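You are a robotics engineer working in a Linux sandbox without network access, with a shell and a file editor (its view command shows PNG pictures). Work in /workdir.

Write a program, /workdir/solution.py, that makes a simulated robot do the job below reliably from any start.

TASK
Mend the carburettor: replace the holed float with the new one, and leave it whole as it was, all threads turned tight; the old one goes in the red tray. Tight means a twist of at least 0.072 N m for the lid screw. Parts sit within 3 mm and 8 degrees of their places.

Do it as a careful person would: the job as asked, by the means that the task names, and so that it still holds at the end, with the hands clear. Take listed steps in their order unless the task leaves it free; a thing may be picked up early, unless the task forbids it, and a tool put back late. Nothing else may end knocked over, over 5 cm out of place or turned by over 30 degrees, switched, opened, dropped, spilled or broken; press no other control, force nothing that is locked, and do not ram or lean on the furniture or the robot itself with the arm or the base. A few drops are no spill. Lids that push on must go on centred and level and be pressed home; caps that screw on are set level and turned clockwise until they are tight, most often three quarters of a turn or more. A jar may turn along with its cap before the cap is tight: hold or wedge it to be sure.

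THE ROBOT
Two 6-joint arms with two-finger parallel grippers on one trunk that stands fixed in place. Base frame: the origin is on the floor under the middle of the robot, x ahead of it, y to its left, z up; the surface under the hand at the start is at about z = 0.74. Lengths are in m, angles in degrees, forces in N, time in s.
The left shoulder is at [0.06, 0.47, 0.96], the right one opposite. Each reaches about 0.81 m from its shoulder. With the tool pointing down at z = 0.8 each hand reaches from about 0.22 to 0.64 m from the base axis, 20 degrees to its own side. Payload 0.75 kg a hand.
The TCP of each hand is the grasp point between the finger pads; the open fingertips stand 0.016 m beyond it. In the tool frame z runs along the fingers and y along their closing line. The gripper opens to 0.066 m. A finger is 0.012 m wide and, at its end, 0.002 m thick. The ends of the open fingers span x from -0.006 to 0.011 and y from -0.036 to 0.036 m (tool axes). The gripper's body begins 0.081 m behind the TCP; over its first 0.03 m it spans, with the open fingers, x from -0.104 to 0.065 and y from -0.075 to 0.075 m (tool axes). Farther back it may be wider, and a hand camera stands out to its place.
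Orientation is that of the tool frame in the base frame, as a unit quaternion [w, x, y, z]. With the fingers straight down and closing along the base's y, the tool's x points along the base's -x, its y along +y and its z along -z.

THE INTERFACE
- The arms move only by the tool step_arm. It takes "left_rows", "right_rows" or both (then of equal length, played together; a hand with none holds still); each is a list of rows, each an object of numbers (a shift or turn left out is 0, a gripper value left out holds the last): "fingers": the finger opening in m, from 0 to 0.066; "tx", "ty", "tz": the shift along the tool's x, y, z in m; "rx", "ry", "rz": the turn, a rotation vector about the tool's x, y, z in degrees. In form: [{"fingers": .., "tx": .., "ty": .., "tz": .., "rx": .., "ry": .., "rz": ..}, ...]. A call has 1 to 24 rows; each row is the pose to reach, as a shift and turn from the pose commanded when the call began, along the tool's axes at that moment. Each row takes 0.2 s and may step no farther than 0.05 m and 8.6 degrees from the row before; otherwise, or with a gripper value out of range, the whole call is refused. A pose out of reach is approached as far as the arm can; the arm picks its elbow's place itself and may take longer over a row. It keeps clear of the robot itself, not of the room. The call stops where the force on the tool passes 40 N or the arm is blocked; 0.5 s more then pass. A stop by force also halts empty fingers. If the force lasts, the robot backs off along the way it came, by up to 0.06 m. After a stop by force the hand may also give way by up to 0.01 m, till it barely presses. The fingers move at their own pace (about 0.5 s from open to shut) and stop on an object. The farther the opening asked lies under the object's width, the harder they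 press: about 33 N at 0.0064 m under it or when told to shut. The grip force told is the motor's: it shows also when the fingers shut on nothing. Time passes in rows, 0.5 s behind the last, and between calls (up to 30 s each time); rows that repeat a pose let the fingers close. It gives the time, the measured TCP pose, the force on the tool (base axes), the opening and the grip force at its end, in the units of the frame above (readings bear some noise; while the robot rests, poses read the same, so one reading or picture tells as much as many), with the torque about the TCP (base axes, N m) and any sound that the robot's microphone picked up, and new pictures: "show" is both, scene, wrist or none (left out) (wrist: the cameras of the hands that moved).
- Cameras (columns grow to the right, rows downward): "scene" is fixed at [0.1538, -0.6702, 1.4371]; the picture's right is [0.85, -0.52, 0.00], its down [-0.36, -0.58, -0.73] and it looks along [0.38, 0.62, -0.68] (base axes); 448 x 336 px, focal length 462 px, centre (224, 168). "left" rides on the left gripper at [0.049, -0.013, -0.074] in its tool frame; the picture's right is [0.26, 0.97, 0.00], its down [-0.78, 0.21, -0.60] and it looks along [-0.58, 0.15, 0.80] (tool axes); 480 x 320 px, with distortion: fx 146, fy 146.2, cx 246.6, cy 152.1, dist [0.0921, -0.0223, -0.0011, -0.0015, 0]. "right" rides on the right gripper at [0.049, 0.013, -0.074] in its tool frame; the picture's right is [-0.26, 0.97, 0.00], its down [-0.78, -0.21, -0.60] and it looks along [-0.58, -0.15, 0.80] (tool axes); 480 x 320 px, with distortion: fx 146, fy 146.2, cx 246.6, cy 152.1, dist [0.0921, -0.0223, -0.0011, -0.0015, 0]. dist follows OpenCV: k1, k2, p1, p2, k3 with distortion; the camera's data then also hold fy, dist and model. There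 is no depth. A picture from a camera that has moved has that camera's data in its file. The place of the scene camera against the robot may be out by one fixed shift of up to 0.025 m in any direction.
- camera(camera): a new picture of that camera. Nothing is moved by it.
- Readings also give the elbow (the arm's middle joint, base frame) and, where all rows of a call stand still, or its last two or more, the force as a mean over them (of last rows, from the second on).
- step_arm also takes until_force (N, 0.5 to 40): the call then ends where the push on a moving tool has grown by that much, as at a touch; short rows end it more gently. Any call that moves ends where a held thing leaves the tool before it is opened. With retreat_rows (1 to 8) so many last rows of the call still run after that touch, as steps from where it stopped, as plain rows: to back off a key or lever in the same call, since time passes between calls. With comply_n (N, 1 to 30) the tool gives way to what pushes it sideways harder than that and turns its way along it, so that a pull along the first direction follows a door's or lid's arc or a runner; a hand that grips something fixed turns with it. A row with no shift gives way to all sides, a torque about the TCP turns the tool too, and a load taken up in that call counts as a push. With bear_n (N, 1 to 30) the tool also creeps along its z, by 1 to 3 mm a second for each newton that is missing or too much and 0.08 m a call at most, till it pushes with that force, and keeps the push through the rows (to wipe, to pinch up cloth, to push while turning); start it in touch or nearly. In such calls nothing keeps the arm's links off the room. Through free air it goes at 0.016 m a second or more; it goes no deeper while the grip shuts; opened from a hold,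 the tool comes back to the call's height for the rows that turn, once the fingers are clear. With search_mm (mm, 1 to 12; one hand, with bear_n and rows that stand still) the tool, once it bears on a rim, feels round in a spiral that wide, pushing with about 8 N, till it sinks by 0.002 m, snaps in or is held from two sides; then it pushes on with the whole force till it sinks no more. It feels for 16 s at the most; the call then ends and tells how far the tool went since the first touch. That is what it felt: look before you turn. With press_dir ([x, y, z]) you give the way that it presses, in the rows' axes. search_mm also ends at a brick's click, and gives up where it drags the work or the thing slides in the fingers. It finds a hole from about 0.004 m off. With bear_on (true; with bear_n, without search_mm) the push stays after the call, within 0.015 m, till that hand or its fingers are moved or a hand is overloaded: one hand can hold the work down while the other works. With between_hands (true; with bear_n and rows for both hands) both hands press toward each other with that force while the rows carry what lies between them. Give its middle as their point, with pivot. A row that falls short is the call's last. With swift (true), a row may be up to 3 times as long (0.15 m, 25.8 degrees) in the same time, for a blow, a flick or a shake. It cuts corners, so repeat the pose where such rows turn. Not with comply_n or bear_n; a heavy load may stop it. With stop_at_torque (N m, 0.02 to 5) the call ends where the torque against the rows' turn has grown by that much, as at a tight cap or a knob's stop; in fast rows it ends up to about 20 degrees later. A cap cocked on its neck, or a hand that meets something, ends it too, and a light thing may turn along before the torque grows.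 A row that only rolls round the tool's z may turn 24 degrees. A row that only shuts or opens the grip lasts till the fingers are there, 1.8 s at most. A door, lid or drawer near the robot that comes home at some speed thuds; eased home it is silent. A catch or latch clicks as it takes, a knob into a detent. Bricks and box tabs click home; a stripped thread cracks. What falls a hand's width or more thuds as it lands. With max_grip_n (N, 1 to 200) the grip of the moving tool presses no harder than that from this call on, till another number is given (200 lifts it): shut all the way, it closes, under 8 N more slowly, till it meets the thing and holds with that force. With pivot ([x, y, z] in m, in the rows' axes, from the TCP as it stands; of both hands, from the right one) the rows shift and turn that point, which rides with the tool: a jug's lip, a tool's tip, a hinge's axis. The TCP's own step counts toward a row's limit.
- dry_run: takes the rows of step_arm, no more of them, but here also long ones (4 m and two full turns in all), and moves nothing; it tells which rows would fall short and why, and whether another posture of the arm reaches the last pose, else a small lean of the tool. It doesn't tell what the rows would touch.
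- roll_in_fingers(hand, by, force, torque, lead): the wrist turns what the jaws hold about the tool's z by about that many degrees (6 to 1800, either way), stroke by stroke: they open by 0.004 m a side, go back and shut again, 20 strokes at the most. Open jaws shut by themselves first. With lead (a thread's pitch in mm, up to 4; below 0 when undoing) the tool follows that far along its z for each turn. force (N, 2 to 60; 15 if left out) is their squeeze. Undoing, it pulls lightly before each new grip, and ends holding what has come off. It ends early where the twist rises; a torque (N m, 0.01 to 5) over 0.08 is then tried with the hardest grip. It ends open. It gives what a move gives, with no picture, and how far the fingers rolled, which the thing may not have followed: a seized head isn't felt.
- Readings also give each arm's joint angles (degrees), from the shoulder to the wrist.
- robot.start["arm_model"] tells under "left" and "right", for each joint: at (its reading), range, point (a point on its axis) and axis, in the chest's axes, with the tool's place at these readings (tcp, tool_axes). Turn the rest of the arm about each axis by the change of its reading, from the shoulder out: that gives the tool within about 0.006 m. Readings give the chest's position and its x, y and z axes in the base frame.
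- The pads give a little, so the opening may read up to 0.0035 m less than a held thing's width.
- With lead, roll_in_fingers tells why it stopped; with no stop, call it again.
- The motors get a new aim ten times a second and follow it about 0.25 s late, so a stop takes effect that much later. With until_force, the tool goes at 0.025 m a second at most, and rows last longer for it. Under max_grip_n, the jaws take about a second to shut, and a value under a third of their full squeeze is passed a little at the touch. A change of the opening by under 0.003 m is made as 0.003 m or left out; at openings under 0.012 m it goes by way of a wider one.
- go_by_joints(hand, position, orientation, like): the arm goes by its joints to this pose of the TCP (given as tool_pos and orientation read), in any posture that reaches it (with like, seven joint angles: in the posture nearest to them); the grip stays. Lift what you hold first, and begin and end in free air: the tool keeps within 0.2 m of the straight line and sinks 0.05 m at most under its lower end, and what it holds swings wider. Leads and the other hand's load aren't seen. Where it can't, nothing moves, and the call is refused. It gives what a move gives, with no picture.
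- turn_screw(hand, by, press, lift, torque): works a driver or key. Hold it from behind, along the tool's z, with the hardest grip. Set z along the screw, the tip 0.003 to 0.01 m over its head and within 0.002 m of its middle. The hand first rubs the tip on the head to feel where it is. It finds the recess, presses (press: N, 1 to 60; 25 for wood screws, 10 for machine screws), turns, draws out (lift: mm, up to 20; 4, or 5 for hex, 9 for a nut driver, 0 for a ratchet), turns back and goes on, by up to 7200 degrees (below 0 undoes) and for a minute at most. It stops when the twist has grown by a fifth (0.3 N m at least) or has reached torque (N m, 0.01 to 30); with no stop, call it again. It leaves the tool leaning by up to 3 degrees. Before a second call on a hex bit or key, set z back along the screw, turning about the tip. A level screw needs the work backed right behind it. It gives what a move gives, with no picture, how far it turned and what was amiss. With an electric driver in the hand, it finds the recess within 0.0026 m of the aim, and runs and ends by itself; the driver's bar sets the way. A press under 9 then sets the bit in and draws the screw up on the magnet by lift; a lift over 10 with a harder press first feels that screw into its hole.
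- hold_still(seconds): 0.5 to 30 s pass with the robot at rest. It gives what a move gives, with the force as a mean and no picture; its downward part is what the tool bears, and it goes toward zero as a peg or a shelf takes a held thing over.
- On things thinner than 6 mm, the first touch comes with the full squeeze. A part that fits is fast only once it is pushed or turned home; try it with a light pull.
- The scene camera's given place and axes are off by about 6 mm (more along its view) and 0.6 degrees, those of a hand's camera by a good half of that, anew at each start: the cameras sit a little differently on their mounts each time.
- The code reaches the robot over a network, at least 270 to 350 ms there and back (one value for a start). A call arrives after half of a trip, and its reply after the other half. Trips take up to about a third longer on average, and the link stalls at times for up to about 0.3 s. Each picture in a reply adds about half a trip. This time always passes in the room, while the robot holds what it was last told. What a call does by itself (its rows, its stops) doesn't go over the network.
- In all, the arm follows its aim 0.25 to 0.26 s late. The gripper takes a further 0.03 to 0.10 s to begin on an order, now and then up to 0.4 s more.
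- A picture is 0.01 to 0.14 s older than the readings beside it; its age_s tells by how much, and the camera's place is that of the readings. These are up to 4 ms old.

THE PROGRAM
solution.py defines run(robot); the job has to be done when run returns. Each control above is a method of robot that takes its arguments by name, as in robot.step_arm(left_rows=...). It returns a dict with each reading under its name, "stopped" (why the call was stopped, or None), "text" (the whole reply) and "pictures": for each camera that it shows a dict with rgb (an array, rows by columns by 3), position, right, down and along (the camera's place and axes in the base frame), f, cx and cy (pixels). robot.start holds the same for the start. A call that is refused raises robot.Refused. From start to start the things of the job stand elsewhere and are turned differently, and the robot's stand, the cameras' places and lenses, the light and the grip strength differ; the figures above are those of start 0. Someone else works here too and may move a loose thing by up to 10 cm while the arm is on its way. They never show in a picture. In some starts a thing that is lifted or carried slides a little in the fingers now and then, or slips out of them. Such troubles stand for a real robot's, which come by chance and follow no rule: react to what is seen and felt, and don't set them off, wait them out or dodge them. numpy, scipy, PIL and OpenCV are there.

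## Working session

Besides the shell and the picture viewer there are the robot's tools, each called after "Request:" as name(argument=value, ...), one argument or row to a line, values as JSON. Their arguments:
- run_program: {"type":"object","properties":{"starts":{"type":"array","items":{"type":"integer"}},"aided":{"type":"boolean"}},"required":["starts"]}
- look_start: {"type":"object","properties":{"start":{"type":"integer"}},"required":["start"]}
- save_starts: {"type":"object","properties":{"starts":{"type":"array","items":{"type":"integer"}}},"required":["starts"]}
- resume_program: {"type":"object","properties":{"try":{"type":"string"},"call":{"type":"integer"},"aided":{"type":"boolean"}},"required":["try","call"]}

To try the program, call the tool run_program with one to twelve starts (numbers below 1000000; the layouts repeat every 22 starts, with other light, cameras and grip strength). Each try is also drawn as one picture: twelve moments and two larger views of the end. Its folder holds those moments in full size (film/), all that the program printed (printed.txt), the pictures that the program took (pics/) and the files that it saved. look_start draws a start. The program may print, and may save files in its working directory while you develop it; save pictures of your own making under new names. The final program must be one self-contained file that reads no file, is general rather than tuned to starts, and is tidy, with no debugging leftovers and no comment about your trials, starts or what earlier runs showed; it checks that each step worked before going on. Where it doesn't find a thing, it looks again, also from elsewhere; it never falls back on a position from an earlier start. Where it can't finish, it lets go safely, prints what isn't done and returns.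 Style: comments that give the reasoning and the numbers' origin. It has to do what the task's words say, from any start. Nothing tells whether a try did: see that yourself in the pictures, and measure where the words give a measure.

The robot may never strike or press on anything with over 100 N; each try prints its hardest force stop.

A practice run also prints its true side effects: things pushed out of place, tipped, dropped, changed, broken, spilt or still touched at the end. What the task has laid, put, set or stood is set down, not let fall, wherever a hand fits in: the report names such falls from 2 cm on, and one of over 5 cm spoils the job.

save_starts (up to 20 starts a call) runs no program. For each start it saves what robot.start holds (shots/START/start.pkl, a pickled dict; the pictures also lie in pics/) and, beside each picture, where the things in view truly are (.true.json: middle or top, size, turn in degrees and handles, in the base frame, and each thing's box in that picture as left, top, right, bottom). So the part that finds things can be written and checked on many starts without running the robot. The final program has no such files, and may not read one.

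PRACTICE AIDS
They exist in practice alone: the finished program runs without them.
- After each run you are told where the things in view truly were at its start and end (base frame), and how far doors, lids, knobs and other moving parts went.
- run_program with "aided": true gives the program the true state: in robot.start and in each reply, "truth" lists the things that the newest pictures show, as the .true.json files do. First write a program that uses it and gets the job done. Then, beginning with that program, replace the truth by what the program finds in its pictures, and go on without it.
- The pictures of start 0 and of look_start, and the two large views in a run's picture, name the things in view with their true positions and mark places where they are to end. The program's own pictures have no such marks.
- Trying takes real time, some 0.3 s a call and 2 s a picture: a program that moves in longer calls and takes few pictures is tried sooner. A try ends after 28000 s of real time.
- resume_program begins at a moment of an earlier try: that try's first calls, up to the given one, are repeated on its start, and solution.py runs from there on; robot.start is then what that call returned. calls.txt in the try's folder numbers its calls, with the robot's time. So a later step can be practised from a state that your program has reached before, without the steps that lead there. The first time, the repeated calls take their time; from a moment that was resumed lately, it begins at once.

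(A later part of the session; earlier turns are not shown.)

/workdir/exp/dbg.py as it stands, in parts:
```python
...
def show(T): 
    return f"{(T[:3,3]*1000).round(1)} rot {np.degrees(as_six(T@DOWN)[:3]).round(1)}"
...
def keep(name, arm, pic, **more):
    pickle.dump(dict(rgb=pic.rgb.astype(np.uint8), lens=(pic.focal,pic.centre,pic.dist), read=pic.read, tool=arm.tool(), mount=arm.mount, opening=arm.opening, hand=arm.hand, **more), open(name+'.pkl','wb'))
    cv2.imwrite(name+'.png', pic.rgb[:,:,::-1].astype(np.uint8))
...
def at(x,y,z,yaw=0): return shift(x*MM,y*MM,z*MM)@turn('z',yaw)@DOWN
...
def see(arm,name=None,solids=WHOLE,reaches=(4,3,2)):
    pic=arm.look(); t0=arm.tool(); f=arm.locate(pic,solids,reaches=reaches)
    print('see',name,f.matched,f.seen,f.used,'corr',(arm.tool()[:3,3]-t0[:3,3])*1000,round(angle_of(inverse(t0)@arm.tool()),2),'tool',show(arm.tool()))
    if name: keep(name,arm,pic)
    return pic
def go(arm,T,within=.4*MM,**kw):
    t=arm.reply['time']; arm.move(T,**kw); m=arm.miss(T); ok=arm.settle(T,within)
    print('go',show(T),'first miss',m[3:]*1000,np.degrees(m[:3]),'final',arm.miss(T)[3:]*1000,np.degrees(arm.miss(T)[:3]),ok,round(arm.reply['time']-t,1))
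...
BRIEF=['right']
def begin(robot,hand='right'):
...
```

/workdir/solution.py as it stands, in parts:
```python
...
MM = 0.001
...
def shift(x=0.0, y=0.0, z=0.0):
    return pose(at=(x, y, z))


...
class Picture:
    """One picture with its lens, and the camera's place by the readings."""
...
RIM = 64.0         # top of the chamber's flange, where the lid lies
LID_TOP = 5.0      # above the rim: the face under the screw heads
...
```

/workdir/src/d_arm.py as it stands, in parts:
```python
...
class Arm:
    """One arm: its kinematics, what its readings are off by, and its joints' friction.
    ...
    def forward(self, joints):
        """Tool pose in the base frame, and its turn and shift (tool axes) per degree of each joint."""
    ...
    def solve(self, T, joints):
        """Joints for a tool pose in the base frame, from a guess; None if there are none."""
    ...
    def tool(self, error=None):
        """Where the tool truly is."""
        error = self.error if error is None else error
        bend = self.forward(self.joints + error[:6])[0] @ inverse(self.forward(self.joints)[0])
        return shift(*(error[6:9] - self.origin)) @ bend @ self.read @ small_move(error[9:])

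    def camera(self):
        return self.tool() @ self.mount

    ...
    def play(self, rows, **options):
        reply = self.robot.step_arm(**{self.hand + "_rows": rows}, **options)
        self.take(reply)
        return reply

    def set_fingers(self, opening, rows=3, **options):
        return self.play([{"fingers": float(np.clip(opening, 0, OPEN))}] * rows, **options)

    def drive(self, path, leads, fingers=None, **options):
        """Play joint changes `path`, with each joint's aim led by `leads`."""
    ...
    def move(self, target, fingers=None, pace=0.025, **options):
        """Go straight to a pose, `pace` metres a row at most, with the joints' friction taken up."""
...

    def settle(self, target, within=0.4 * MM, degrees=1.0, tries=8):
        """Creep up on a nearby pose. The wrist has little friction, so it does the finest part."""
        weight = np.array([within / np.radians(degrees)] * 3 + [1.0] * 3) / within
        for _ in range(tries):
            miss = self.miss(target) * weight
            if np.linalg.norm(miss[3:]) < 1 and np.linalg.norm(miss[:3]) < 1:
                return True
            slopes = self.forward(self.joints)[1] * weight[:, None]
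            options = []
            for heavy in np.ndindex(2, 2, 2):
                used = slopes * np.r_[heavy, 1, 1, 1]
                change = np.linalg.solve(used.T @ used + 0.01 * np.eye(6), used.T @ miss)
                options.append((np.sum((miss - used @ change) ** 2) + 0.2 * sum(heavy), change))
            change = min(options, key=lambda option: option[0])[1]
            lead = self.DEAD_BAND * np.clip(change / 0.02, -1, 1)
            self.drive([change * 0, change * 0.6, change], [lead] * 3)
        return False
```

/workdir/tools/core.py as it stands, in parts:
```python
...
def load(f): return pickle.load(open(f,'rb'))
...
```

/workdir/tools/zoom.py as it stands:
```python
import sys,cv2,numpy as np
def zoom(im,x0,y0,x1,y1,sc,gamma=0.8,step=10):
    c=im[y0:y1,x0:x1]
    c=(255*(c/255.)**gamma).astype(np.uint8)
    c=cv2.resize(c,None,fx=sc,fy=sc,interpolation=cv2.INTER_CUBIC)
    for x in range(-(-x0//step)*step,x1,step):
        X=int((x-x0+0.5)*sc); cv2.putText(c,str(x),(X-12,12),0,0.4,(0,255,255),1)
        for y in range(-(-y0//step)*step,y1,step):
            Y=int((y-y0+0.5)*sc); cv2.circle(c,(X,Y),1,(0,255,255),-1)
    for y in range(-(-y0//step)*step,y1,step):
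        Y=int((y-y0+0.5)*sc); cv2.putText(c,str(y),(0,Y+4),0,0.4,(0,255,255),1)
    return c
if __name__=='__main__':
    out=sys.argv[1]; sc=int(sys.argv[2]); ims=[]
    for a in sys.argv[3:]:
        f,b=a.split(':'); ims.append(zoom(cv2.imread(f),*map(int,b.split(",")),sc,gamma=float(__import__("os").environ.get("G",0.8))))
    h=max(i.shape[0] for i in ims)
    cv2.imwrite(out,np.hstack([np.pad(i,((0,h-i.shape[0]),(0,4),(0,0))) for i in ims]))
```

```bash
cd /workdir && head -16 runs/007_start0/printed.txt | cut -c1-200; python - <<'E'
import pickle,numpy as np
np.set_printoptions(precision=2,suppress=True,linewidth=200,floatmode='fixed',sign=' ')
for l in pickle.load(open('runs/007_start0/log.pkl','rb')):
    if l['hand']=='right' and np.abs(l['want']).max()<8: print(l['n'],'want',l['want'][:5],'aim',l['aim'][:5],'gone',l['gone'][:5],'lead',l['lead1'][:5])
E
```

```text
mount [ 1.    3.45 -0.22] 0.9122807017543859
see c0 160 175 True corr [-3.63  4.82  5.  ] 5.3 tool [-23.6   4.1 151.9] rot [ 4.7  1.7 -0.1]
see c1 180 187 True corr [-0.57 -0.5  -1.16] 0.63 tool [-20.3   0.1 130.5] rot [ 0.5  0.7 40.2]
see c2 119 128 True corr [-0.36 -0.44 -0.67] 0.18 tool [ -0.4 -32.6 129.3] rot [-0.3  0.8 90.1]
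go [  0. -30. 105.] rot [ 0.  0. 90.] first miss [0.13 0.83 0.58] [-0.19 -0.08  0.31] final [-0.19 -0.02  0.08] [ 0.05 -0.14 -0.11] True 12.0
see c3 112 123 True corr [-0.83 -0.08 -0.2 ] 0.12 tool [ -0.8 -30.3 104.9] rot [ 0.   0.2 89.9]
go [  0. -30.  93.] rot [ 0.  0. 90.] first miss [0.08 0.84 2.49] [-0.18  0.22  0.03] final [0.47 0.82 0.  ] [ 0.02  0.14 -0.17] False 13.6
see c4 108 123 True corr [-0.18 -0.01 -0.25] 0.05 tool [  0.6 -29.5  92.8] rot [ 0.2 -0.1 89.9]
go [  0. -30.  89.] rot [ 0.  0. 90.] first miss [-0.25  0.38  1.37] [-0.03 -0.1   0.17] final [ 0.24  0.17 -0.05] [-0.32  0.27  0.1 ] True 7.9
see c5 103 121 True corr [ 0.01  0.33 -0.11] 0.11 tool [  0.2 -29.4  88.8] rot [ 0.  -0.4 90.1]
go [  0.  -30.   86.2] rot [ 0.  0. 90.] first miss [0.14 0.15 2.5 ] [-0.13  0.01  0.11] final [-0.29 -0.24 -0.11] [ 0.02 -0.15  0.09] True 5.0
see c6 103 115 True corr [-0.    0.15 -0.03] 0.03 tool [ -0.2 -30.1  86.1] rot [-0.1  0.1 90.1]
0 w 0.008 0.008 F [-2.49 -1.31  2.1 ] tq 0.03 -0.08 [ -0.6 -30.3  86.5] rot [  0.    0.2 134.4] None 67.5
1 w 0.008 0.008 F [-2.09 -0.84  3.79] tq 0.0 -0.08 [ -1.1 -29.5  86.5] rot [  0.    0.2 134.7] None 74.8
[{'name': 'lid screw', 'centre': [0.433, -0.171, 0.807], 'size': [0.009, 0.009, 0.015], 'yaw': 82.0, 'tilt': 0, 'foot_top_z': [0.799, 0.814]}]
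2 w 0.008 0.008 F [-2.2  -0.8   5.03] tq -0.01 -0.08 [ -1.1 -29.6  86.8] rot [ -0.1   0.2 134.8] None 82.6
4 want [ 0.07  1.89  1.72  0.35 -4.34] aim [ 0.68  3.25  1.72  0.49 -4.34] gone [ 0.09  1.92  1.57  0.14 -4.28] lead [ 0.31  0.65  0.52  0.10 -0.12]
3 want [ 0.00  0.00  0.12  0.12  0.01] aim [-0.31 -0.65  0.12  0.12  0.16] gone [ 0.02 -0.08  0.44  0.35  0.01] lead [-0.02  0.08  0.21 -0.10  0.03]
3 want [ 0.00  0.00 -0.16 -0.26 -0.21] aim [ 0.02 -0.08 -0.89 -0.26 -0.36] gone [-0.03  0.11 -0.14 -0.12 -0.21] lead [ 0.03 -0.11 -0.52 -0.10 -0.12]
3 want [ 0.00  0.00 -0.22 -0.04  0.26] aim [-0.03  0.11 -0.22 -0.04  0.50] gone [ 0.01 -0.04  0.07 -0.00 -0.03] lead [-0.01  0.04 -0.52 -0.10  0.12]
3 want [ 0.00  0.00 -0.22 -0.06  0.20] aim [ 0.01 -0.04 -0.22 -0.06  0.20] gone [ 0.00  0.05 -0.47 -0.23  0.54] lead [-0.00 -0.05 -0.27  0.07 -0.12]
3 want [ 0.00  0.00  0.17  0.12 -0.23] aim [ 0.00  0.05  0.96  0.15 -0.23] gone [-0.00 -0.08  0.25  0.01 -0.39] lead [ 0.00  0.08  0.44  0.10  0.04]
3 want [ 0.00  0.04  0.00  0.11  0.06] aim [-0.00  0.64 -0.44  0.11  0.14] gone [ 0.04  0.10 -0.15  0.12  0.29] lead [-0.04  0.63  0.15  0.09 -0.11]
3 want [ 0.00  0.00  0.07 -0.10 -0.11] aim [ 0.04 -0.63  0.43 -0.29 -0.12] gone [-0.05 -0.01  0.05 -0.01 -0.06] lead [ 0.05  0.01  0.52 -0.10 -0.12]
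4 want [-0.05  1.10  0.54  0.01 -1.86] aim [-0.39  1.77  0.54  0.13 -1.86] gone [-0.11  0.83  0.52  0.08 -1.82] lead [-0.23  0.68  0.52 -0.05 -0.12]
3 want [ 0.00  0.30  0.00  0.09  0.03] aim [ 0.23  0.30 -0.52  0.24  0.27] gone [ 0.01  0.38 -0.04 -0.04  0.24] lead [-0.01  0.60  0.04  0.10 -0.09]
3 want [ 0.00 -0.06  0.00  0.19 -0.18] aim [ 0.01 -1.34 -0.04  0.19 -0.21] gone [-0.03  0.14  0.05  0.48 -0.07] lead [ 0.03 -0.68 -0.05 -0.10 -0.12]
3 want [ 0.00 -0.22  0.00 -0.17 -0.19] aim [-0.03 -0.22  0.05 -0.17 -0.19] gone [-0.02 -0.07 -0.08  0.03 -0.18] lead [ 0.02 -0.68  0.08 -0.10 -0.12]
3 want [ 0.00 -0.11  0.00 -0.17  0.13] aim [-0.02 -0.11 -0.08 -0.17  0.37] gone [ 0.05 -0.35  0.13 -0.24  0.21] lead [-0.05 -0.44 -0.13 -0.03  0.04]
3 want [ 0.00  0.17  0.00 -0.14 -0.23] aim [ 0.05  1.29  0.13 -0.21 -0.39] gone [-0.01  0.15 -0.08 -0.13 -0.07] lead [ 0.01  0.68  0.08 -0.10 -0.12]
3 want [ 0.00  0.07  0.00  0.05 -0.07] aim [-0.01  0.07 -0.08  0.25 -0.07] gone [-0.01  0.07 -0.03  0.01 -0.38] lead [ 0.01  0.68  0.03  0.10  0.12]
3 want [ 0.00  0.00  0.00  0.08  0.36] aim [-0.01 -0.68 -0.03  0.08  0.36] gone [ 0.01  0.09 -0.13 -0.01  0.27] lead [-0.01 -0.09  0.13  0.10  0.12]
3 want [ 0.00  0.00  0.00  0.06  0.26] aim [ 0.01  0.09 -0.13  0.06  0.26] gone [ 0.00  0.00  0.00  0.00  0.00] lead [ 0.00  0.00  0.00  0.10  0.12]
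4 want [ 0.07  0.25  0.35 -0.17 -0.55] aim [ 0.40  0.93  0.87 -0.37 -0.79] gone [ 0.05  0.17  0.21 -0.28 -0.28] lead [ 0.33  0.68  0.52  0.01 -0.12]
3 want [ 0.00  0.00  0.29  0.08 -0.45] aim [-0.33 -0.68  0.29  0.17 -0.45] gone [ 0.03 -0.10  0.59  0.25 -0.83] lead [-0.03  0.10  0.22 -0.07  0.12]
3 want [ 0.00  0.00 -0.10 -0.16  0.10] aim [ 0.03 -0.10 -0.84 -0.20  0.10] gone [-0.01  0.06 -0.07 -0.26  0.24] lead [ 0.01 -0.06 -0.52 -0.00 -0.02]
3 want [ 0.00  0.00 -0.14  0.15 -0.02] aim [-0.01  0.06 -0.14  0.26 -0.12] gone [-0.00 -0.00 -0.12  0.15 -0.21] lead [ 0.00  0.00 -0.52  0.10  0.07]
3 want [ 0.00  0.00  0.00 -0.00  0.17] aim [-0.00 -0.00  0.52 -0.11  0.22] gone [ 0.01 -0.07  0.13 -0.01 -0.07] lead [-0.01  0.07 -0.13  0.00  0.12]
4 want [-0.02  0.36 -0.10 -0.06  0.06] aim [-0.12  0.97 -0.49 -0.16  0.06] gone [ 0.02  0.10 -0.15 -0.13  0.28] lead [-0.15  0.68 -0.46 -0.02 -0.10]
3 want [ 0.00  0.30  0.00 -0.08 -0.11] aim [ 0.15  0.30  0.46 -0.15 -0.14] gone [-0.03  0.31 -0.03  0.09  0.17] lead [ 0.03  0.66  0.03 -0.10 -0.12]
3 want [ 0.00  0.00  0.00 -0.01 -0.29] aim [-0.03 -0.66 -0.03  0.03 -0.29] gone [ 0.04 -0.02  0.06 -0.12 -0.27] lead [-0.04  0.02 -0.06  0.05 -0.12]
```

```bash
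cd /workdir && python - <<'E'
s=open('src/d_arm.py').read()
old=s[s.index("    def settle("):]
new='''    def settle(self, target, aside=0.9 * MM, along=0.35 * MM, degrees=1.0, tries=10):
        """Creep up on a nearby pose, to within `aside` across the fingers and `along` them.

        The wrist has little friction, so it does the finest part. Even so a joint
        slips by up to 0.3 degrees at a time, and several tries may be needed.
        """
        weight = 1 / np.array([np.radians(degrees)] * 3 + [aside, aside, along])
        for _ in range(tries):
            miss = self.miss(target) * weight
            if max(np.linalg.norm(miss[:3]), np.linalg.norm(miss[3:5]), abs(miss[5])) < 1:
                return True
            slopes = self.forward(self.joints)[1] * weight[:, None]
            options = []
            for heavy in np.ndindex(2, 2, 2):
                used = slopes * np.r_[heavy, 1, 1, 1]
                change = np.linalg.solve(used.T @ used + 0.01 * np.eye(6), used.T @ miss)
                options.append((np.sum((miss - used @ change) ** 2) + 0.2 * sum(heavy), change))
            change = 0.8 * min(options, key=lambda option: option[0])[1]
            lead = self.DEAD_BAND * np.clip(change / 0.04, -1, 1)
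            self.drive([change * 0.3, change], [lead] * 2)
        return False
'''
s=s.replace(old,new)
open('src/d_arm.py','w').write(s)
d=open('exp/dbg.py').read()
d=d.replace("def go(arm,T,within=.4*MM,**kw):","def go(arm,T,aside=.9*MM,along=.35*MM,**kw):").replace("ok=arm.settle(T,within)","ok=arm.settle(T,aside,along)")
d+='''
import base64,zlib
class Counted:
    def __init__(s,robot,n=0): s.__dict__.update(r=robot,n=n)
    def __getattr__(s,k):
        v=getattr(s.r,k)
        if k in('start','Refused'): return v
        def f(**a):
            s.__dict__['n']+=1
            return v(**a)
        return f
def checkpoint(name,robot,arms,**more):
    st=[{k:v for k,v in a.__dict__.items() if k not in('robot',)} for a in arms]
    for s in st: s['reply']={k:v for k,v in s['reply'].items() if k not in('pictures',)}
    pickle.dump((robot.n,st,more),open(f'cp_{name}.pkl','wb')); print('CHECKPOINT',name,robot.n)
def restore(robot):
    n,st,more=pickle.loads(zlib.decompress(base64.b64decode(CP)))
    robot=Counted(robot,n); arms=[]
    for s in st:
        a=Arm.__new__(Arm); a.__dict__.update(s); a.robot=robot; arms.append(a)
    BRIEF[0]=arms[0].hand
    return robot,arms,more
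def true(robot,arm,*names,pic=None):
    r=robot.camera(camera=arm.hand)
    if pic: keep(pic,arm,Picture(r['pictures'][arm.hand]))
    for t in r['truth']:
        if any(n in t['name'] for n in names) and 'centre' in t: print('   TRUE',t['name'],((np.array(t['centre'])-arm.origin)*1000).round(0),t['size'],t['yaw'],t['tilt'],t.get('foot_top_z'))
'''
open('exp/dbg.py','w').write(d)
E
cat > tools/mk.py <<'E'
import sys,glob,base64,zlib,pickle
s=''.join(open(f).read() for f in sorted(glob.glob('/workdir/src/*.py')))
s+=open('/workdir/exp/dbg.py').read()
if len(sys.argv)>2:
    b=open(sys.argv[2],'rb').read(); s+=f"CP={base64.b64encode(zlib.compress(b))!r}\n"
s+=open(f'/workdir/exp/{sys.argv[1]}.py').read()
open('/workdir/solution.py','w').write(s); compile(s,'s','exec')
E
cat >> exp/dbg.py <<'E'
def stroke(A,sweep,grip=25,**o):
    # ends gripping
    n=int(np.ceil(abs(sweep)/23))
    r=A.play([{'rz':sweep*k/n} for k in range(1,n+1)]+[{'rz':sweep}],**o)
    return r
def regrip(A,back,grip=25):
    n=int(np.ceil(abs(back)/23))
    return A.play([{'fingers':.016}]+[{'rz':back*k/n} for k in range(1,n+1)]+[{'rz':back},{'rz':back,'fingers':0}],max_grip_n=grip)
E
cat > exp/e6.py <<'E'
def run(robot):
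    robot=Counted(robot)
    A,B=begin(robot)
    tipz=RIM+LID_TOP+16
    A.move(at(0,-31,135,90),fingers=.03); see(A,'c2')
    T=lambda h,yaw=90: at(0,-31,tipz+h,yaw)@shift(x=-0.001)
    go(A,T(15),2*MM,2*MM,fingers=.018); see(A,'c3')
    go(A,T(5),1.5*MM,1*MM); see(A,'c4')
    go(A,T(1.2)); see(A,'c6')
    checkpoint('at',robot,[A,B])
    regrip(A,60)
    for k in range(30):
        w=A.opening
        r=stroke(A,-120)
        print(k,'w',w,A.opening,'F',A.force,'tq',r['right_wrist_torque'][2],show(A.tool()),r['stopped'],r['time'])
        if k%3==2 or k>14: true(robot,A,'lid',pic=f'd{k}')
        regrip(A,120)
    checkpoint('loose',robot,[A,B])
E
python tools/mk.py e6
```

```text
(no output)
```

Request:
run_program(
  starts=[0],
  aided=true,
)

```text
start 0: the program ran to its end; ended at 206 s after 103 calls; force stops 0; side effects: cb lid is still touched; cb screw1 is still touched; picture: runs/008_start0/film.png
truly, at the start (base frame, m): new float middle [0.333, -0.094, 0.766], turned -22.0 degrees; float chamber lid middle [0.433, -0.14, 0.821], turned -90.0 degrees; lid screw middle [0.433, -0.171, 0.806], turned -90.0 degrees; red tray top [0.479, 0.005, 0.744], turned -81.0 degrees; red tray middle [0.479, 0.005, 0.751], turned 99.0 degrees; cross screwdriver middle [0.312, -0.281, 0.755], turned 67.0 degrees; screw block middle [0.494, -0.257, 0.746], turned -110.0 degrees; carburettor leaflet middle [0.652, -0.156, 0.873], turned -89.0 degrees; finned head middle [0.348, -0.5, 0.755], turned -90.0 degrees; new barrel middle [0.506, -0.515, 0.778], turned -90.0 degrees
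truly, at the end (base frame, m): new float middle [0.333, -0.094, 0.766], turned -22.0 degrees; float chamber lid middle [0.433, -0.14, 0.821], turned -90.0 degrees; lid screw middle [0.433, -0.171, 0.811], turned -101.0 degrees; red tray top [0.479, 0.005, 0.744], turned -81.0 degrees; screw block middle [0.494, -0.257, 0.746], turned -110.0 degrees; cross screwdriver middle [0.312, -0.281, 0.755], turned 67.0 degrees; red tray middle [0.479, 0.005, 0.751], turned 99.0 degrees; carburettor leaflet middle [0.652, -0.156, 0.873], turned -89.0 degrees; new barrel middle [0.506, -0.515, 0.778], turned -90.0 degrees
.076, 0.047, 0.042] -90.0 0 [0.8, 0.842]
   TRUE lid screw [  0. -31.  70.] [0.009, 0.009, 0.015] -104.0 0 [0.803, 0.818]
21 w 0.008 0.008 F [2.5 0.5 6.7] tq -0.11 [  2.1 -32.7  86.4] rot [ -0.2   0.1 148.9] None 155.5
   TRUE float chamber lid [ 0.  0. 81.] [0.076, 0.047, 0.042] -90.0 0 [0.8, 0.842]
   TRUE lid screw [  0. -31.  70.] [0.009, 0.009, 0.015] 18.0 0 [0.803, 0.818]
22 w 0.008 0.008 F [-0.6 -0.4  4.2] tq -0.07 [  1.1 -32.1  86.3] rot [ -0.3   0.3 149.1] None 161.5
   TRUE float chamber lid [ 0.  0. 81.] [0.076, 0.047, 0.042] -90.0 0 [0.8, 0.842]
   TRUE lid screw [  0. -31.  70.] [0.009, 0.009, 0.015] 134.0 0 [0.803, 0.818]
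23 w 0.008 0.008 F [1.5 1.8 5. ] tq -0.05 [  1.4 -31.7  86.4] rot [ -0.2   0.1 149.2] None 167.8
   TRUE float chamber lid [ 0.  0. 81.] [0.076, 0.047, 0.042] -90.0 0 [0.8, 0.842]
   TRUE lid screw [  0. -31.  70.] [0.009, 0.009, 0.015] -104.0 1 [0.803, 0.818]
24 w 0.008 0.008 F [-1.5 -1.3  3.8] tq -0.04 [  1.1 -32.   86.5] rot [ -0.2   0.3 149.3] None 173.5
   TRUE float chamber lid [ 0.  0. 81.] [0.076, 0.047, 0.042] -90.0 0 [0.8, 0.842]
   TRUE lid screw [  0. -31.  70.] [0.009, 0.009, 0.015] 16.0 0 [0.803, 0.818]
25 w 0.008 0.008 F [-1.7 -1.6  2.6] tq -0.07 [  2.1 -32.7  86.7] rot [ -0.2   0.1 148.9] None 179.4
   TRUE float chamber lid [ 0.  0. 81.] [0.076, 0.047, 0.042] -90.0 0 [0.8, 0.842]
   TRUE lid screw [  0. -31.  71.] [0.009, 0.009, 0.015] 136.0 1 [0.803, 0.818]
26 w 0.008 0.008 F [-1.2 -0.5  3.2] tq -0.03 [  2.4 -32.7  86.4] rot [ -0.2   0.3 149.1] None 185.2
   TRUE float chamber lid [ 0.  0. 81.] [0.076, 0.047, 0.042] -90.0 0 [0.8, 0.842]
   TRUE lid screw [  0. -31.  71.] [0.009, 0.009, 0.015] -101.0 1 [0.803, 0.818]
27 w 0.008 0.008 F [-1.  -0.8  4.5] tq -0.01 [  1.8 -31.9  86.7] rot [ -0.2   0.3 149.1] None 191.0
   TRUE float chamber lid [ 0.  0. 81.] [0.076, 0.047, 0.042] -90.0 0 [0.8, 0.842]
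   TRUE lid screw [  0. -31.  70.] [0.009, 0.009, 0.015] 18.0 0 [0.803, 0.818]
28 w 0.008 0.008 F [1.5 1.  8.1] tq -0.11 [  1.4 -31.5  86.4] rot [ -0.2   0.3 149.2] None 197.0
   TRUE float chamber lid [ 0.  0. 81.] [0.076, 0.047, 0.042] -90.0 0 [0.8, 0.842]
   TRUE lid screw [  0. -31.  70.] [0.009, 0.009, 0.015] 134.0 0 [0.803, 0.818]
29 w 0.008 0.008 F [-0.2 -0.4  4.2] tq -0.1 [  2.4 -33.   86.4] rot [ -0.2   0.3 149.1] None 202.7
   TRUE float chamber lid [ 0.  0. 81.] [0.076, 0.047, 0.042] -90.0 0 [0.8, 0.842]
   TRUE lid screw [  0. -31.  70.] [0.009, 0.009, 0.015] -104.0 0 [0.803, 0.818]
CHECKPOINT loose 103
```

```bash
cd /workdir; grep -v "chamber lid" runs/008_start0/printed.txt | cut -c1-170 | head -60; cd runs/008_start0 && python ../../tools/zoom.py ../../view/m.png 5 c6.png:200,100,300,200 d2.png:200,100,300,200 d8.png:200,100,300,200 d14.png:200,100,300,200 d20.png:200,100,300,200 d29.png:200,100,300,200
```

```text
mount [ 1.    3.45 -0.22] 0.9122807017543859
see c0 162 177 True corr [-3.4   4.57  5.02] 5.23 tool [-23.2   4.3 151.8] rot [ 4.6  1.6 -0.1]
see c1 179 188 True corr [-0.85 -0.43 -1.12] 0.61 tool [-20.9   0.3 129.8] rot [ 0.6  0.9 40. ]
see c2 118 128 True corr [-1.09 -0.38 -0.64] 0.23 tool [ -0.5 -33.3 128.8] rot [-0.4  0.7 90.3]
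go [  0. -30. 100.] rot [ 0.  0. 90.] first miss [0.21 0.85 0.43] [-0.13 -0.2   0.47] final [0.21 0.85 0.43] [-0.13 -0.2   0.47] True 2.4
see c3 111 123 True corr [-0.21  0.08 -0.51] 0.07 tool [  0.6 -29.7  99.9] rot [-0.2  0.  90.5]
go [  0. -30.  90.] rot [ 0.  0. 90.] first miss [-0.68 -0.6  -1.52] [ 0.16  0.19 -0.07] final [ 0.26 -0.02 -0.5 ] [-0.08  0.11  0.19] True 4.6
see c4 106 121 True corr [-0.    0.39 -0.09] 0.09 tool [ -0.  -29.3  89.4] rot [ 0.1 -0.1 90.2]
go [  0.  -30.   86.2] rot [ 0.  0. 90.] first miss [-0.19  0.09  0.07] [ 0.08 -0.19 -0.09] final [-0.19  0.09  0.07] [ 0.08 -0.19 -0.09] True 2.1
see c6 104 114 True corr [-0.05 -0.05 -0.16] 0.05 tool [  0.  -30.2  86.1] rot [-0.1  0.2 89.9]
CHECKPOINT at 22
0 w 0.008 0.008 F [3.8 2.9 7.5] tq -0.08 [  0.9 -31.8  86.5] rot [ -0.    0.1 149.1] None 36.9
1 w 0.008 0.008 F [1.3 0.6 4.6] tq -0.13 [  1.7 -31.9  86.6] rot [ -0.3   0.1 149. ] None 42.5
2 w 0.008 0.008 F [-1.  -0.4  5. ] tq -0.09 [  1.1 -31.9  86.7] rot [ -0.2   0.1 148.9] None 47.8
   TRUE lid screw [  0. -31.  67.] [0.009, 0.009, 0.015] -93.0 0 [0.8, 0.815]
3 w 0.008 0.008 F [2.9 2.  6.5] tq -0.13 [  1.8 -32.2  86.8] rot [ -0.3  -0.  148.9] None 53.6
4 w 0.008 0.008 F [-1.1 -0.7  4.6] tq -0.07 [  1.8 -32.2  86.6] rot [ -0.4  -0.  149.3] None 59.1
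5 w 0.008 0.008 F [ 0.4 -0.4  2.5] tq -0.06 [  2.1 -32.3  86.8] rot [ -0.3   0.1 148.9] None 64.5
   TRUE lid screw [  0. -31.  68.] [0.009, 0.009, 0.015] -96.0 0 [0.801, 0.816]
6 w 0.008 0.008 F [1.3 1.1 2.2] tq -0.09 [  2.3 -32.3  86.7] rot [ -0.2  -0.  148.8] None 70.1
7 w 0.008 0.008 F [-1.   0.7  3.8] tq -0.11 [  1.4 -32.   86.7] rot [ -0.2   0.1 148.9] None 75.6
8 w 0.0077 0.0077 F [0.3 1.8 4.1] tq -0.02 [  1.8 -31.9  86.9] rot [ -0.2   0.1 149.3] None 81.1
   TRUE lid screw [  0. -31.  69.] [0.009, 0.009, 0.015] -100.0 0 [0.801, 0.816]
9 w 0.008 0.008 F [-0.2  1.   6.6] tq -0.05 [  0.7 -31.4  86.7] rot [ -0.    0.3 149.6] None 86.9
10 w 0.008 0.008 F [-1.4  0.   5. ] tq -0.12 [  0.9 -31.6  86.4] rot [ -0.    0.3 149.3] None 92.8
11 w 0.008 0.008 F [0.7 0.5 6.7] tq -0.1 [  1.7 -32.2  86.7] rot [ -0.2  -0.  149.2] None 98.2
   TRUE lid screw [  0. -31.  70.] [0.009, 0.009, 0.015] -106.0 0 [0.802, 0.817]
12 w 0.008 0.008 F [-0.2 -0.1  5.1] tq -0.06 [  1.6 -31.8  86.6] rot [ -0.2   0.1 149.3] None 103.8
13 w 0.008 0.008 F [0.  0.4 5.8] tq -0.09 [  1.3 -31.9  86.5] rot [ -0.2   0.1 149.2] None 108.8
14 w 0.008 0.008 F [1.3 2.7 6.1] tq -0.09 [  1.3 -31.9  86.7] rot [ -0.2   0.1 149. ] None 114.0
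   TRUE lid screw [  0. -31.  70.] [0.009, 0.009, 0.015] -110.0 0 [0.803, 0.818]
15 w 0.008 0.008 F [-0.7  0.8  6.7] tq -0.13 [  1.6 -32.5  86.4] rot [ -0.3   0.3 148.8] None 120.0
   TRUE lid screw [  0. -31.  70.] [0.009, 0.009, 0.015] 11.0 0 [0.803, 0.818]
16 w 0.008 0.008 F [-1.2 -1.6  5.2] tq -0.03 [  0.9 -31.8  86.5] rot [ -0.    0.3 149.3] None 125.5
   TRUE lid screw [  0. -31.  70.] [0.009, 0.009, 0.015] 131.0 0 [0.803, 0.818]
17 w 0.008 0.008 F [0.7 1.  4.2] tq -0.05 [  2.1 -32.8  86.6] rot [ -0.2  -0.  148.8] None 131.4
   TRUE lid screw [  0. -31.  71.] [0.009, 0.009, 0.015] -105.0 1 [0.803, 0.818]
18 w 0.008 0.008 F [-1.3 -0.7  5. ] tq -0.05 [  1.5 -32.2  86.4] rot [ -0.2   0.1 149. ] None 137.3
   TRUE lid screw [  0. -31.  70.] [0.009, 0.009, 0.015] 18.0 1 [0.803, 0.818]
19 w 0.008 0.008 F [1.5 1.1 5.2] tq -0.09 [  1.9 -32.4  86.4] rot [ -0.3   0.3 149.2] None 143.2
   TRUE lid screw [  0. -31.  70.] [0.009, 0.009, 0.015] 138.0 0 [0.803, 0.818]
20 w 0.008 0.008 F [-1.4 -1.9  5. ] tq -0.07 [  1.  -31.8  86.3] rot [ -0.2   0.3 149.2] None 149.5
   TRUE lid screw [  0. -31.  70.] [0.009, 0.009, 0.015] -104.0 0 [0.803, 0.818]
21 w 0.008 0.008 F [2.5 0.5 6.7] tq -0.11 [  2.1 -32.7  86.4] rot [ -0.2   0.1 148.9] None 155.5
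   TRUE lid screw [  0. -31.  70.] [0.009, 0.009, 0.015] 18.0 0 [0.803, 0.818]
22 w 0.008 0.008 F [-0.6 -0.4  4.2] tq -0.07 [  1.1 -32.1  86.3] rot [ -0.3   0.3 149.1] None 161.5
   TRUE lid screw [  0. -31.  70.] [0.009, 0.009, 0.015] 134.0 0 [0.803, 0.818]
23 w 0.008 0.008 F [1.5 1.8 5. ] tq -0.05 [  1.4 -31.7  86.4] rot [ -0.2   0.1 149.2] None 167.8
   TRUE lid screw [  0. -31.  70.] [0.009, 0.009, 0.015] -104.0 1 [0.803, 0.818]
24 w 0.008 0.008 F [-1.5 -1.3  3.8] tq -0.04 [  1.1 -32.   86.5] rot [ -0.2   0.3 149.3] None 173.5
   TRUE lid screw [  0. -31.  70.] [0.009, 0.009, 0.015] 16.0 0 [0.803, 0.818]
25 w 0.008 0.008 F [-1.7 -1.6  2.6] tq -0.07 [  2.1 -32.7  86.7] rot [ -0.2   0.1 148.9] None 179.4
   TRUE lid screw [  0. -31.  71.] [0.009, 0.009, 0.015] 136.0 1 [0.803, 0.818]
26 w 0.008 0.008 F [-1.2 -0.5  3.2] tq -0.03 [  2.4 -32.7  86.4] rot [ -0.2   0.3 149.1] None 185.2
   TRUE lid screw [  0. -31.  71.] [0.009, 0.009, 0.015] -101.0 1 [0.803, 0.818]
27 w 0.008 0.008 F [-1.  -0.8  4.5] tq -0.01 [  1.8 -31.9  86.7] rot [ -0.2   0.3 149.1] None 191.0
   TRUE lid screw [  0. -31.  70.] [0.009, 0.009, 0.015] 18.0 0 [0.803, 0.818]
28 w 0.008 0.008 F [1.5 1.  8.1] tq -0.11 [  1.4 -31.5  86.4] rot [ -0.2   0.3 149.2] None 197.0
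   TRUE lid screw [  0. -31.  70.] [0.009, 0.009, 0.015] 134.0 0 [0.803, 0.818]
29 w 0.008 0.008 F [-0.2 -0.4  4.2] tq -0.1 [  2.4 -33.   86.4] rot [ -0.2   0.3 149.1] None 202.7
```

View /workdir/view/m.png

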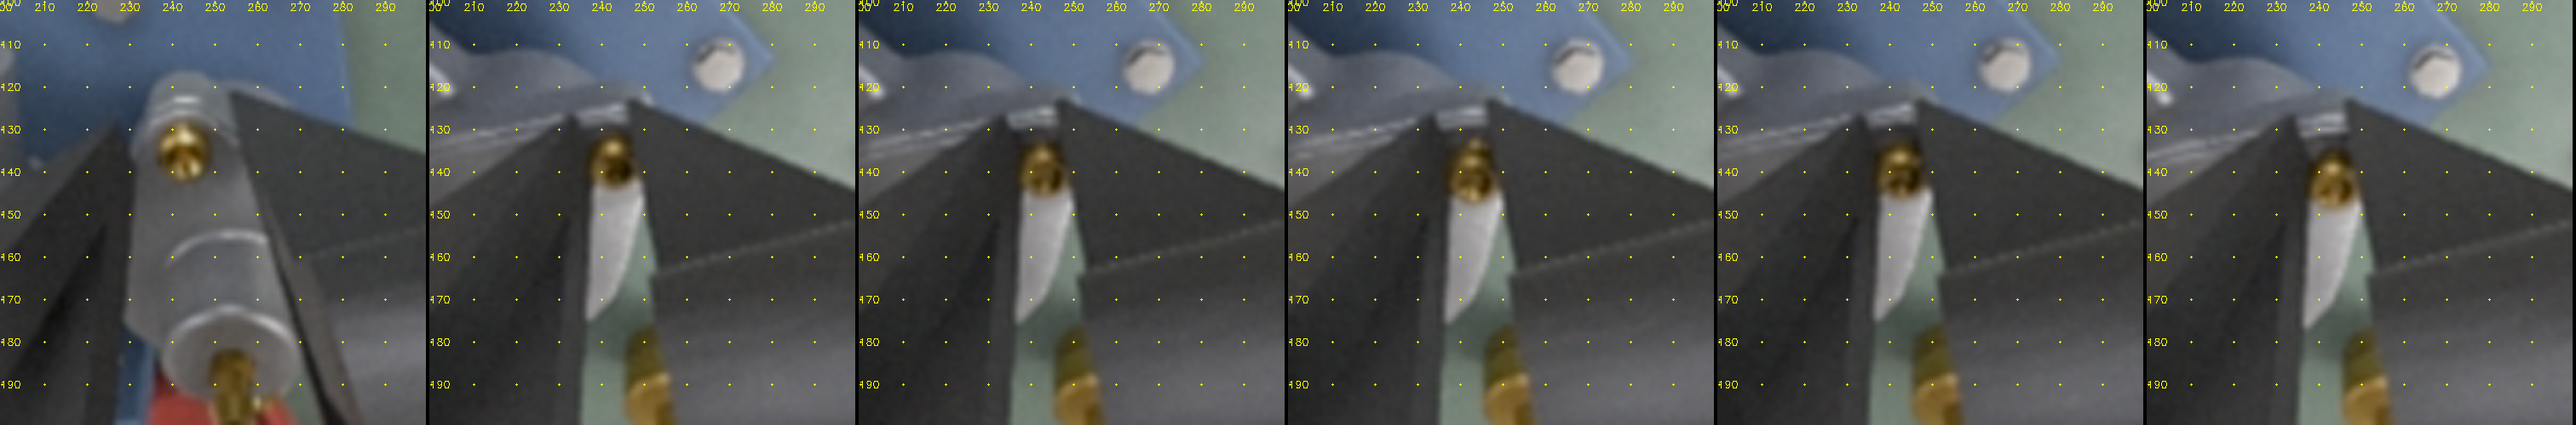

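```bash
cd /workdir && sed -i "s/\[{'fingers':.016}\]/[{'fingers':.014}]/" exp/dbg.py && cat > exp/e7.py <<'E'
def run(robot):
    robot,(A,B),_=restore(robot)
    tipz=RIM+LID_TOP+16
    A.set_fingers(.016,2)
    A.move(at(0,-30,tipz+3,70)); A.move(at(0,-31,135,70))
    A.move(at(0,31,135,-80),fingers=.03); see(A,'c2')
    T=lambda h,yaw=-80: at(0,31,tipz+h,yaw)@shift(x=-0.001)
    go(A,T(15),2*MM,2*MM,fingers=.018); see(A,'c3')
    go(A,T(5),1.5*MM,1*MM); see(A,'c4')
    go(A,T(1.5)); see(A,'c6')
    regrip(A,42)
    for k in range(29):
        w=A.opening; p=show(A.tool())
        r=stroke(A,-84)
        print(k,'w',w,A.opening,'F',A.force,'tq',r['right_wrist_torque'][2],p,show(A.tool()),r['stopped'],r['time'])
        if k in(20,24,28): true(robot,A,'lid',pic=f'd{k}')
        if k<28: regrip(A,84)
    A.set_fingers(.016,2)
    A.move(T(3)); A.move(T(50)); A.move(at(0,0,135,0),fingers=.04); see(A,'e0'); true(robot,A,'lid')
    checkpoint('loose2',robot,[A,B])
E
python tools/mk.py e7 runs/008_start0/cp_loose.pkl
```

```text
(no output)
```

Request:
resume_program(
  try="008_start0",
  call=103,
  aided=true,
)

```text
start 0: the program ran to its end; ended at 389 s after 85 calls; force stops 0; side effects: none; picture: runs/009_start0/film.png
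truly, at the start (base frame, m): new float middle [0.333, -0.094, 0.766], turned -22.0 degrees; float chamber lid middle [0.433, -0.14, 0.821], turned -90.0 degrees; lid screw middle [0.433, -0.171, 0.806], turned -90.0 degrees; red tray top [0.479, 0.005, 0.744], turned -81.0 degrees; red tray middle [0.479, 0.005, 0.751], turned 99.0 degrees; cross screwdriver middle [0.312, -0.281, 0.755], turned 67.0 degrees; screw block middle [0.494, -0.257, 0.746], turned -110.0 degrees; carburettor leaflet middle [0.652, -0.156, 0.873], turned -89.0 degrees; finned head middle [0.348, -0.5, 0.755], turned -90.0 degrees; new barrel middle [0.506, -0.515, 0.778], turned -90.0 degrees
truly, at the end (base frame, m): new float middle [0.333, -0.094, 0.766], turned -22.0 degrees; float chamber lid middle [0.433, -0.14, 0.821], turned -92.0 degrees; lid screw middle [0.433, -0.109, 0.81], turned 65.0 degrees; lid screw middle [0.433, -0.171, 0.81], turned -100.0 degrees; red tray top [0.479, 0.005, 0.744], turned -81.0 degrees; screw block middle [0.494, -0.257, 0.746], turned -110.0 degrees; red tray middle [0.479, 0.005, 0.751], turned 99.0 degrees; carburettor leaflet middle [0.652, -0.156, 0.873], turned -89.0 degrees; cross screwdriver middle [0.312, -0.281, 0.755], turned 67.0 degrees; finned head middle [0.348, -0.5, 0.755], turned -90.0 degrees; new barrel middle [0.506, -0.515, 0.778], turned -90.0 degrees
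074 0.0074 F [-2.  -2.   1.5] tq -0.08 [-0.3 30.5 88.4] rot [   0.2   -0.1 -122.3] [ 0.3 30.7 88.8] rot [  0.1  -0.1 -38.9] None 332.7
20 w 0.0077 0.0074 F [-0.4  2.7  2.4] tq -0.08 [ 0.6 32.  88.6] rot [   0.8    0.2 -122.1] [-1.3 31.8 88.7] rot [  0.2  -0.  -38.6] None 337.4
   TRUE float chamber lid [ 0.  0. 81.] [0.076, 0.047, 0.042] -90.0 0 [0.8, 0.842]
   TRUE lid screw [ 0. 31. 69.] [0.009, 0.009, 0.015] 118.0 0 [0.801, 0.816]
   TRUE lid screw [  0. -31.  70.] [0.009, 0.009, 0.015] -101.0 0 [0.803, 0.818]
21 w 0.0077 0.0074 F [-0.1  2.1  3. ] tq -0.04 [ 0.4 31.7 89. ] rot [   0.6    0.2 -122.4] [-1.1 31.6 89. ] rot [  0.3  -0.  -38.9] None 343.0
22 w 0.0074 0.0077 F [-1.7 -2.5  0.9] tq -0.08 [-0.3 30.3 89. ] rot [  -0.1    0.1 -122.2] [ 0.5 30.6 89.2] rot [  0.2  -0.3 -38.5] None 347.9
23 w 0.0074 0.0074 F [-2.1 -0.8  5.3] tq -0.07 [ 0.5 31.8 89.2] rot [   0.5    0.2 -122.3] [-0.6 31.5 89.5] rot [  0.3  -0.  -38.7] None 352.5
24 w 0.0077 0.0077 F [-2.3 -0.2  3.7] tq -0.07 [ 0.1 31.5 89.4] rot [   0.4    0.  -122.4] [-0.5 31.2 89.3] rot [  0.3  -0.  -39. ] None 357.4
   TRUE float chamber lid [ 0.  0. 81.] [0.076, 0.047, 0.042] -90.0 0 [0.8, 0.842]
   TRUE lid screw [ 0. 31. 69.] [0.009, 0.009, 0.015] 95.0 0 [0.802, 0.817]
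   TRUE lid screw [  0. -31.  70.] [0.009, 0.009, 0.015] -101.0 0 [0.803, 0.818]
25 w 0.0074 0.0074 F [-0.4  0.8  4.1] tq -0.06 [ 0.6 31.4 89.6] rot [   0.6    0.  -122.4] [-0.6 31.5 89.8] rot [  0.3  -0.  -39. ] None 362.9
26 w 0.0074 0.0074 F [-0.2  1.6  3.9] tq -0.03 [ 0.4 31.5 89.8] rot [   0.6    0.2 -122.2] [-0.7 31.4 90.1] rot [  0.3  -0.  -38.8] None 367.5
27 w 0.0074 0.0074 F [-1.9 -0.3  4.4] tq -0.1 [ 0.5 31.6 89.8] rot [   0.6    0.  -122.2] [-0.8 31.4 90.2] rot [  0.3  -0.  -38.6] None 372.3
28 w 0.0077 0.0077 F [-2.1 -0.9  5.3] tq -0.13 [ 0.8 32.  89.9] rot [   0.7    0.2 -122.2] [-1.  32.  90.4] rot [  0.2  -0.  -38.7] None 377.1
   TRUE float chamber lid [ 0.  0. 81.] [0.076, 0.047, 0.042] -90.0 0 [0.8, 0.842]
   TRUE lid screw [ 0. 31. 70.] [0.009, 0.009, 0.015] 64.0 0 [0.802, 0.817]
   TRUE lid screw [  0. -31.  70.] [0.009, 0.009, 0.015] -101.0 0 [0.803, 0.818]
see e0 172 184 True corr [-0.03 -0.1   0.01] 0.08 tool [ -1.2  -0.2 136. ] rot [ 0.5 -0.2 -0.8]
   TRUE float chamber lid [ 0.  0. 81.] [0.076, 0.047, 0.042] -92.0 0 [0.8, 0.842]
   TRUE lid screw [ 0. 31. 70.] [0.009, 0.009, 0.015] 65.0 0 [0.802, 0.817]
   TRUE lid screw [  0. -31.  70.] [0.009, 0.009, 0.015] -100.0 0 [0.803, 0.818]
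CHECKPOINT loose2 188
```

```bash
cd /workdir; head -28 runs/009_start0/printed.txt | cut -c1-190; ls runs/009_start0 | tr '\n' ' '; tail -3 runs/009_start0/calls.txt
```

```text
see c2 110 143 True corr [ 0.56 -0.38  0.15] 0.13 tool [  0.5  32.3 135.6] rot [  0.1  -0.1 -79.8]
go [  0.2  30.  100. ] rot [  0.   0. -80.] first miss [-1.7 -0.6  0.5] [ 0.26 -0.18 -0.2 ] final [-1.7 -0.6  0.5] [ 0.26 -0.18 -0.2 ] True 2.4
see c3 117 128 True corr [ 0.22  0.44 -0.01] 0.16 tool [  0.7  32.2 100.5] rot [  0.2   0.1 -80.1]
go [ 0.2 30.  90. ] rot [  0.   0. -80.] first miss [ 1.25 -1.28 -0.72] [ 0.16  0.2  -0.01] final [ 0.6  -0.17 -0.72] [0.05 0.02 0.13] True 7.0
see c4 115 133 True corr [ 0.27  0.07 -0.  ] 0.12 tool [ 0.7 29.5 89.3] rot [  0.   0. -80.]
go [ 0.2 30.  86.5] rot [  0.   0. -80.] first miss [ 0.81  0.82 -0.75] [-0.07  0.48  0.51] final [-0.04 -0.11 -0.  ] [-0.01  0.01 -0.22] True 4.5
see c6 115 131 True corr [ 0.17 -0.07  0.18] 0.11 tool [ 0.4 30.  86.7] rot [ -0.1  -0.  -80.3]
0 w 0.0074 0.0074 F [-0.6 -0.9 -0.7] tq -0.12 [-0.4 30.2 86.7] rot [  -0.1   -0.  -122.4] [ 3.2 28.2 87. ] rot [  0.3  -0.3 -39.3] None 238.9
1 w 0.0077 0.0074 F [ 1.6  2.9 -0.1] tq -0.04 [-0.2 30.9 87.2] rot [   0.     0.2 -122.3] [ 1.8 29.3 87.6] rot [  0.2  -0.2 -39. ] None 244.5
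2 w 0.0077 0.0074 F [1.5 1.5 0.1] tq -0.12 [-0.5 30.4 87.3] rot [  -0.1   -0.1 -122.4] [ 2.  29.5 87.5] rot [  0.2  -0.  -39.2] None 249.1
3 w 0.0077 0.0074 F [0.5 1.6 0.2] tq -0.08 [-0.3 30.6 87.6] rot [   0.     0.1 -122.6] [ 1.9 29.5 87.4] rot [  0.2  -0.1 -39.1] None 254.6
4 w 0.0077 0.0035 F [-3.1  1.2 -0.5] tq -0.07 [ 0.3 31.2 87.7] rot [   0.2   -0.1 -122.3] [-3.9 34.5 87.5] rot [  0.3   0.5 -38.6] None 259.7
5 w 0.0077 0.0074 F [3.  4.4 1.3] tq -0.12 [ 0.5 31.9 87.6] rot [   0.3    0.2 -122.2] [-0.5 31.4 87.6] rot [  0.1  -0.  -38.9] None 264.5
6 w 0.0077 0.0035 F [-4.7 -1.3  1.2] tq -0.09 [ 0.3 31.5 87.6] rot [   0.3    0.3 -122.3] [-4.2 34.6 87.6] rot [  0.2   0.2 -38.3] None 269.4
7 w 0.0077 0.0074 F [-1.5 -1.3  0.9] tq -0.06 [-0.  31.2 87.4] rot [   0.2    0.  -122.2] [ 0.1 30.9 87.5] rot [  0.1  -0.  -38.7] None 275.0
8 w 0.0077 0.0074 F [0.6 0.7 0.7] tq -0.12 [-0.1 31.1 87.4] rot [   0.2    0.1 -122.2] [ 1.7 29.5 87.5] rot [  0.2  -0.1 -39.1] None 280.0
9 w 0.0074 0.0077 F [-2.1 -1.6 -0.3] tq -0.07 [-0.3 30.9 87.6] rot [   0.     0.1 -122.2] [ 1.6 29.6 87.7] rot [  0.2  -0.  -39. ] None 284.9
10 w 0.0074 0.0074 F [-1.   0.9  1.3] tq -0.04 [-0.2 31.  87.7] rot [   0.2    0.1 -122.3] [-0.4 31.1 87.8] rot [  0.2  -0.  -38.9] None 289.7
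11 w 0.0074 0.0074 F [-2.1  0.4  3.1] tq -0.05 [ 0.6 31.9 87.9] rot [   0.5    0.  -122.2] [-0.8 31.6 87.9] rot [  0.2   0.1 -38.7] None 294.4
12 w 0.0077 0.0077 F [0.  1.3 2.2] tq -0.09 [ 0.2 31.5 87.9] rot [   0.3    0.  -122.3] [-0.6 31.3 88.2] rot [  0.2  -0.  -38.7] None 299.2
13 w 0.0077 0.0077 F [-1.3 -0.4  2.8] tq -0.06 [ 0.2 31.3 88. ] rot [   0.3    0.  -122.2] [-0.4 31.1 88.2] rot [  0.2   0.1 -38.6] None 304.0
14 w 0.0074 0.0074 F [-2.1 -0.6  1.6] tq -0.06 [ 0.1 30.8 88.2] rot [   0.     0.2 -122.2] [ 0.  30.8 88.4] rot [  0.2   0.1 -38.9] None 308.8
15 w 0.0074 0.0074 F [-3.  -1.8  1.4] tq -0.07 [ 0.2 31.  88.3] rot [   0.3    0.2 -122.3] [-0.3 30.9 88.5] rot [  0.2  -0.  -38.7] None 313.5
16 w 0.0074 0.0074 F [-0.1  2.4  2.6] tq -0.07 [ 0.6 32.1 88. ] rot [   0.6    0.3 -122.3] [-1.2 32.1 88.2] rot [  0.2  -0.  -38.7] None 318.1
17 w 0.008 0.0077 F [0.3 1.  3.7] tq -0.08 [ 0.3 31.6 88.2] rot [   0.3    0.2 -122.5] [-0.5 31.6 88.1] rot [  0.2   0.1 -38.6] None 322.8
18 w 0.0074 0.0074 F [-1.7  0.4  0.8] tq -0.03 [-0.2 30.7 88.3] rot [   0.     0.1 -122.2] [ 0.3 30.7 88.5] rot [  0.1  -0.  -38.9] None 327.9
19 w 0.0074 0.0074 F [-2.  -2.   1.5] tq -0.08 [-0.3 30.5 88.4] rot [   0.2   -0.1 -122.3] [ 0.3 30.7 88.8] rot [  0.1  -0.1 -38.9] None 332.7
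20 w 0.0077 0.0074 F [-0.4  2.7  2.4] tq -0.08 [ 0.6 32.  88.6] rot [   0.8    0.2 -122.1] [-1.3 31.8 88.7] rot [  0.2  -0.  -38.6] None 337.4
c2.pkl c2.png c3.pkl c3.png c4.pkl c4.png c6.pkl c6.png calls.txt cp_loose2.pkl d20.pkl d20.png d24.pkl d24.png d28.pkl d28.png e0.pkl e0.png film film.png pics printed.txt solution.py 186 387.7 s step_arm
187 388.0 s camera
188 388.5 s camera
```

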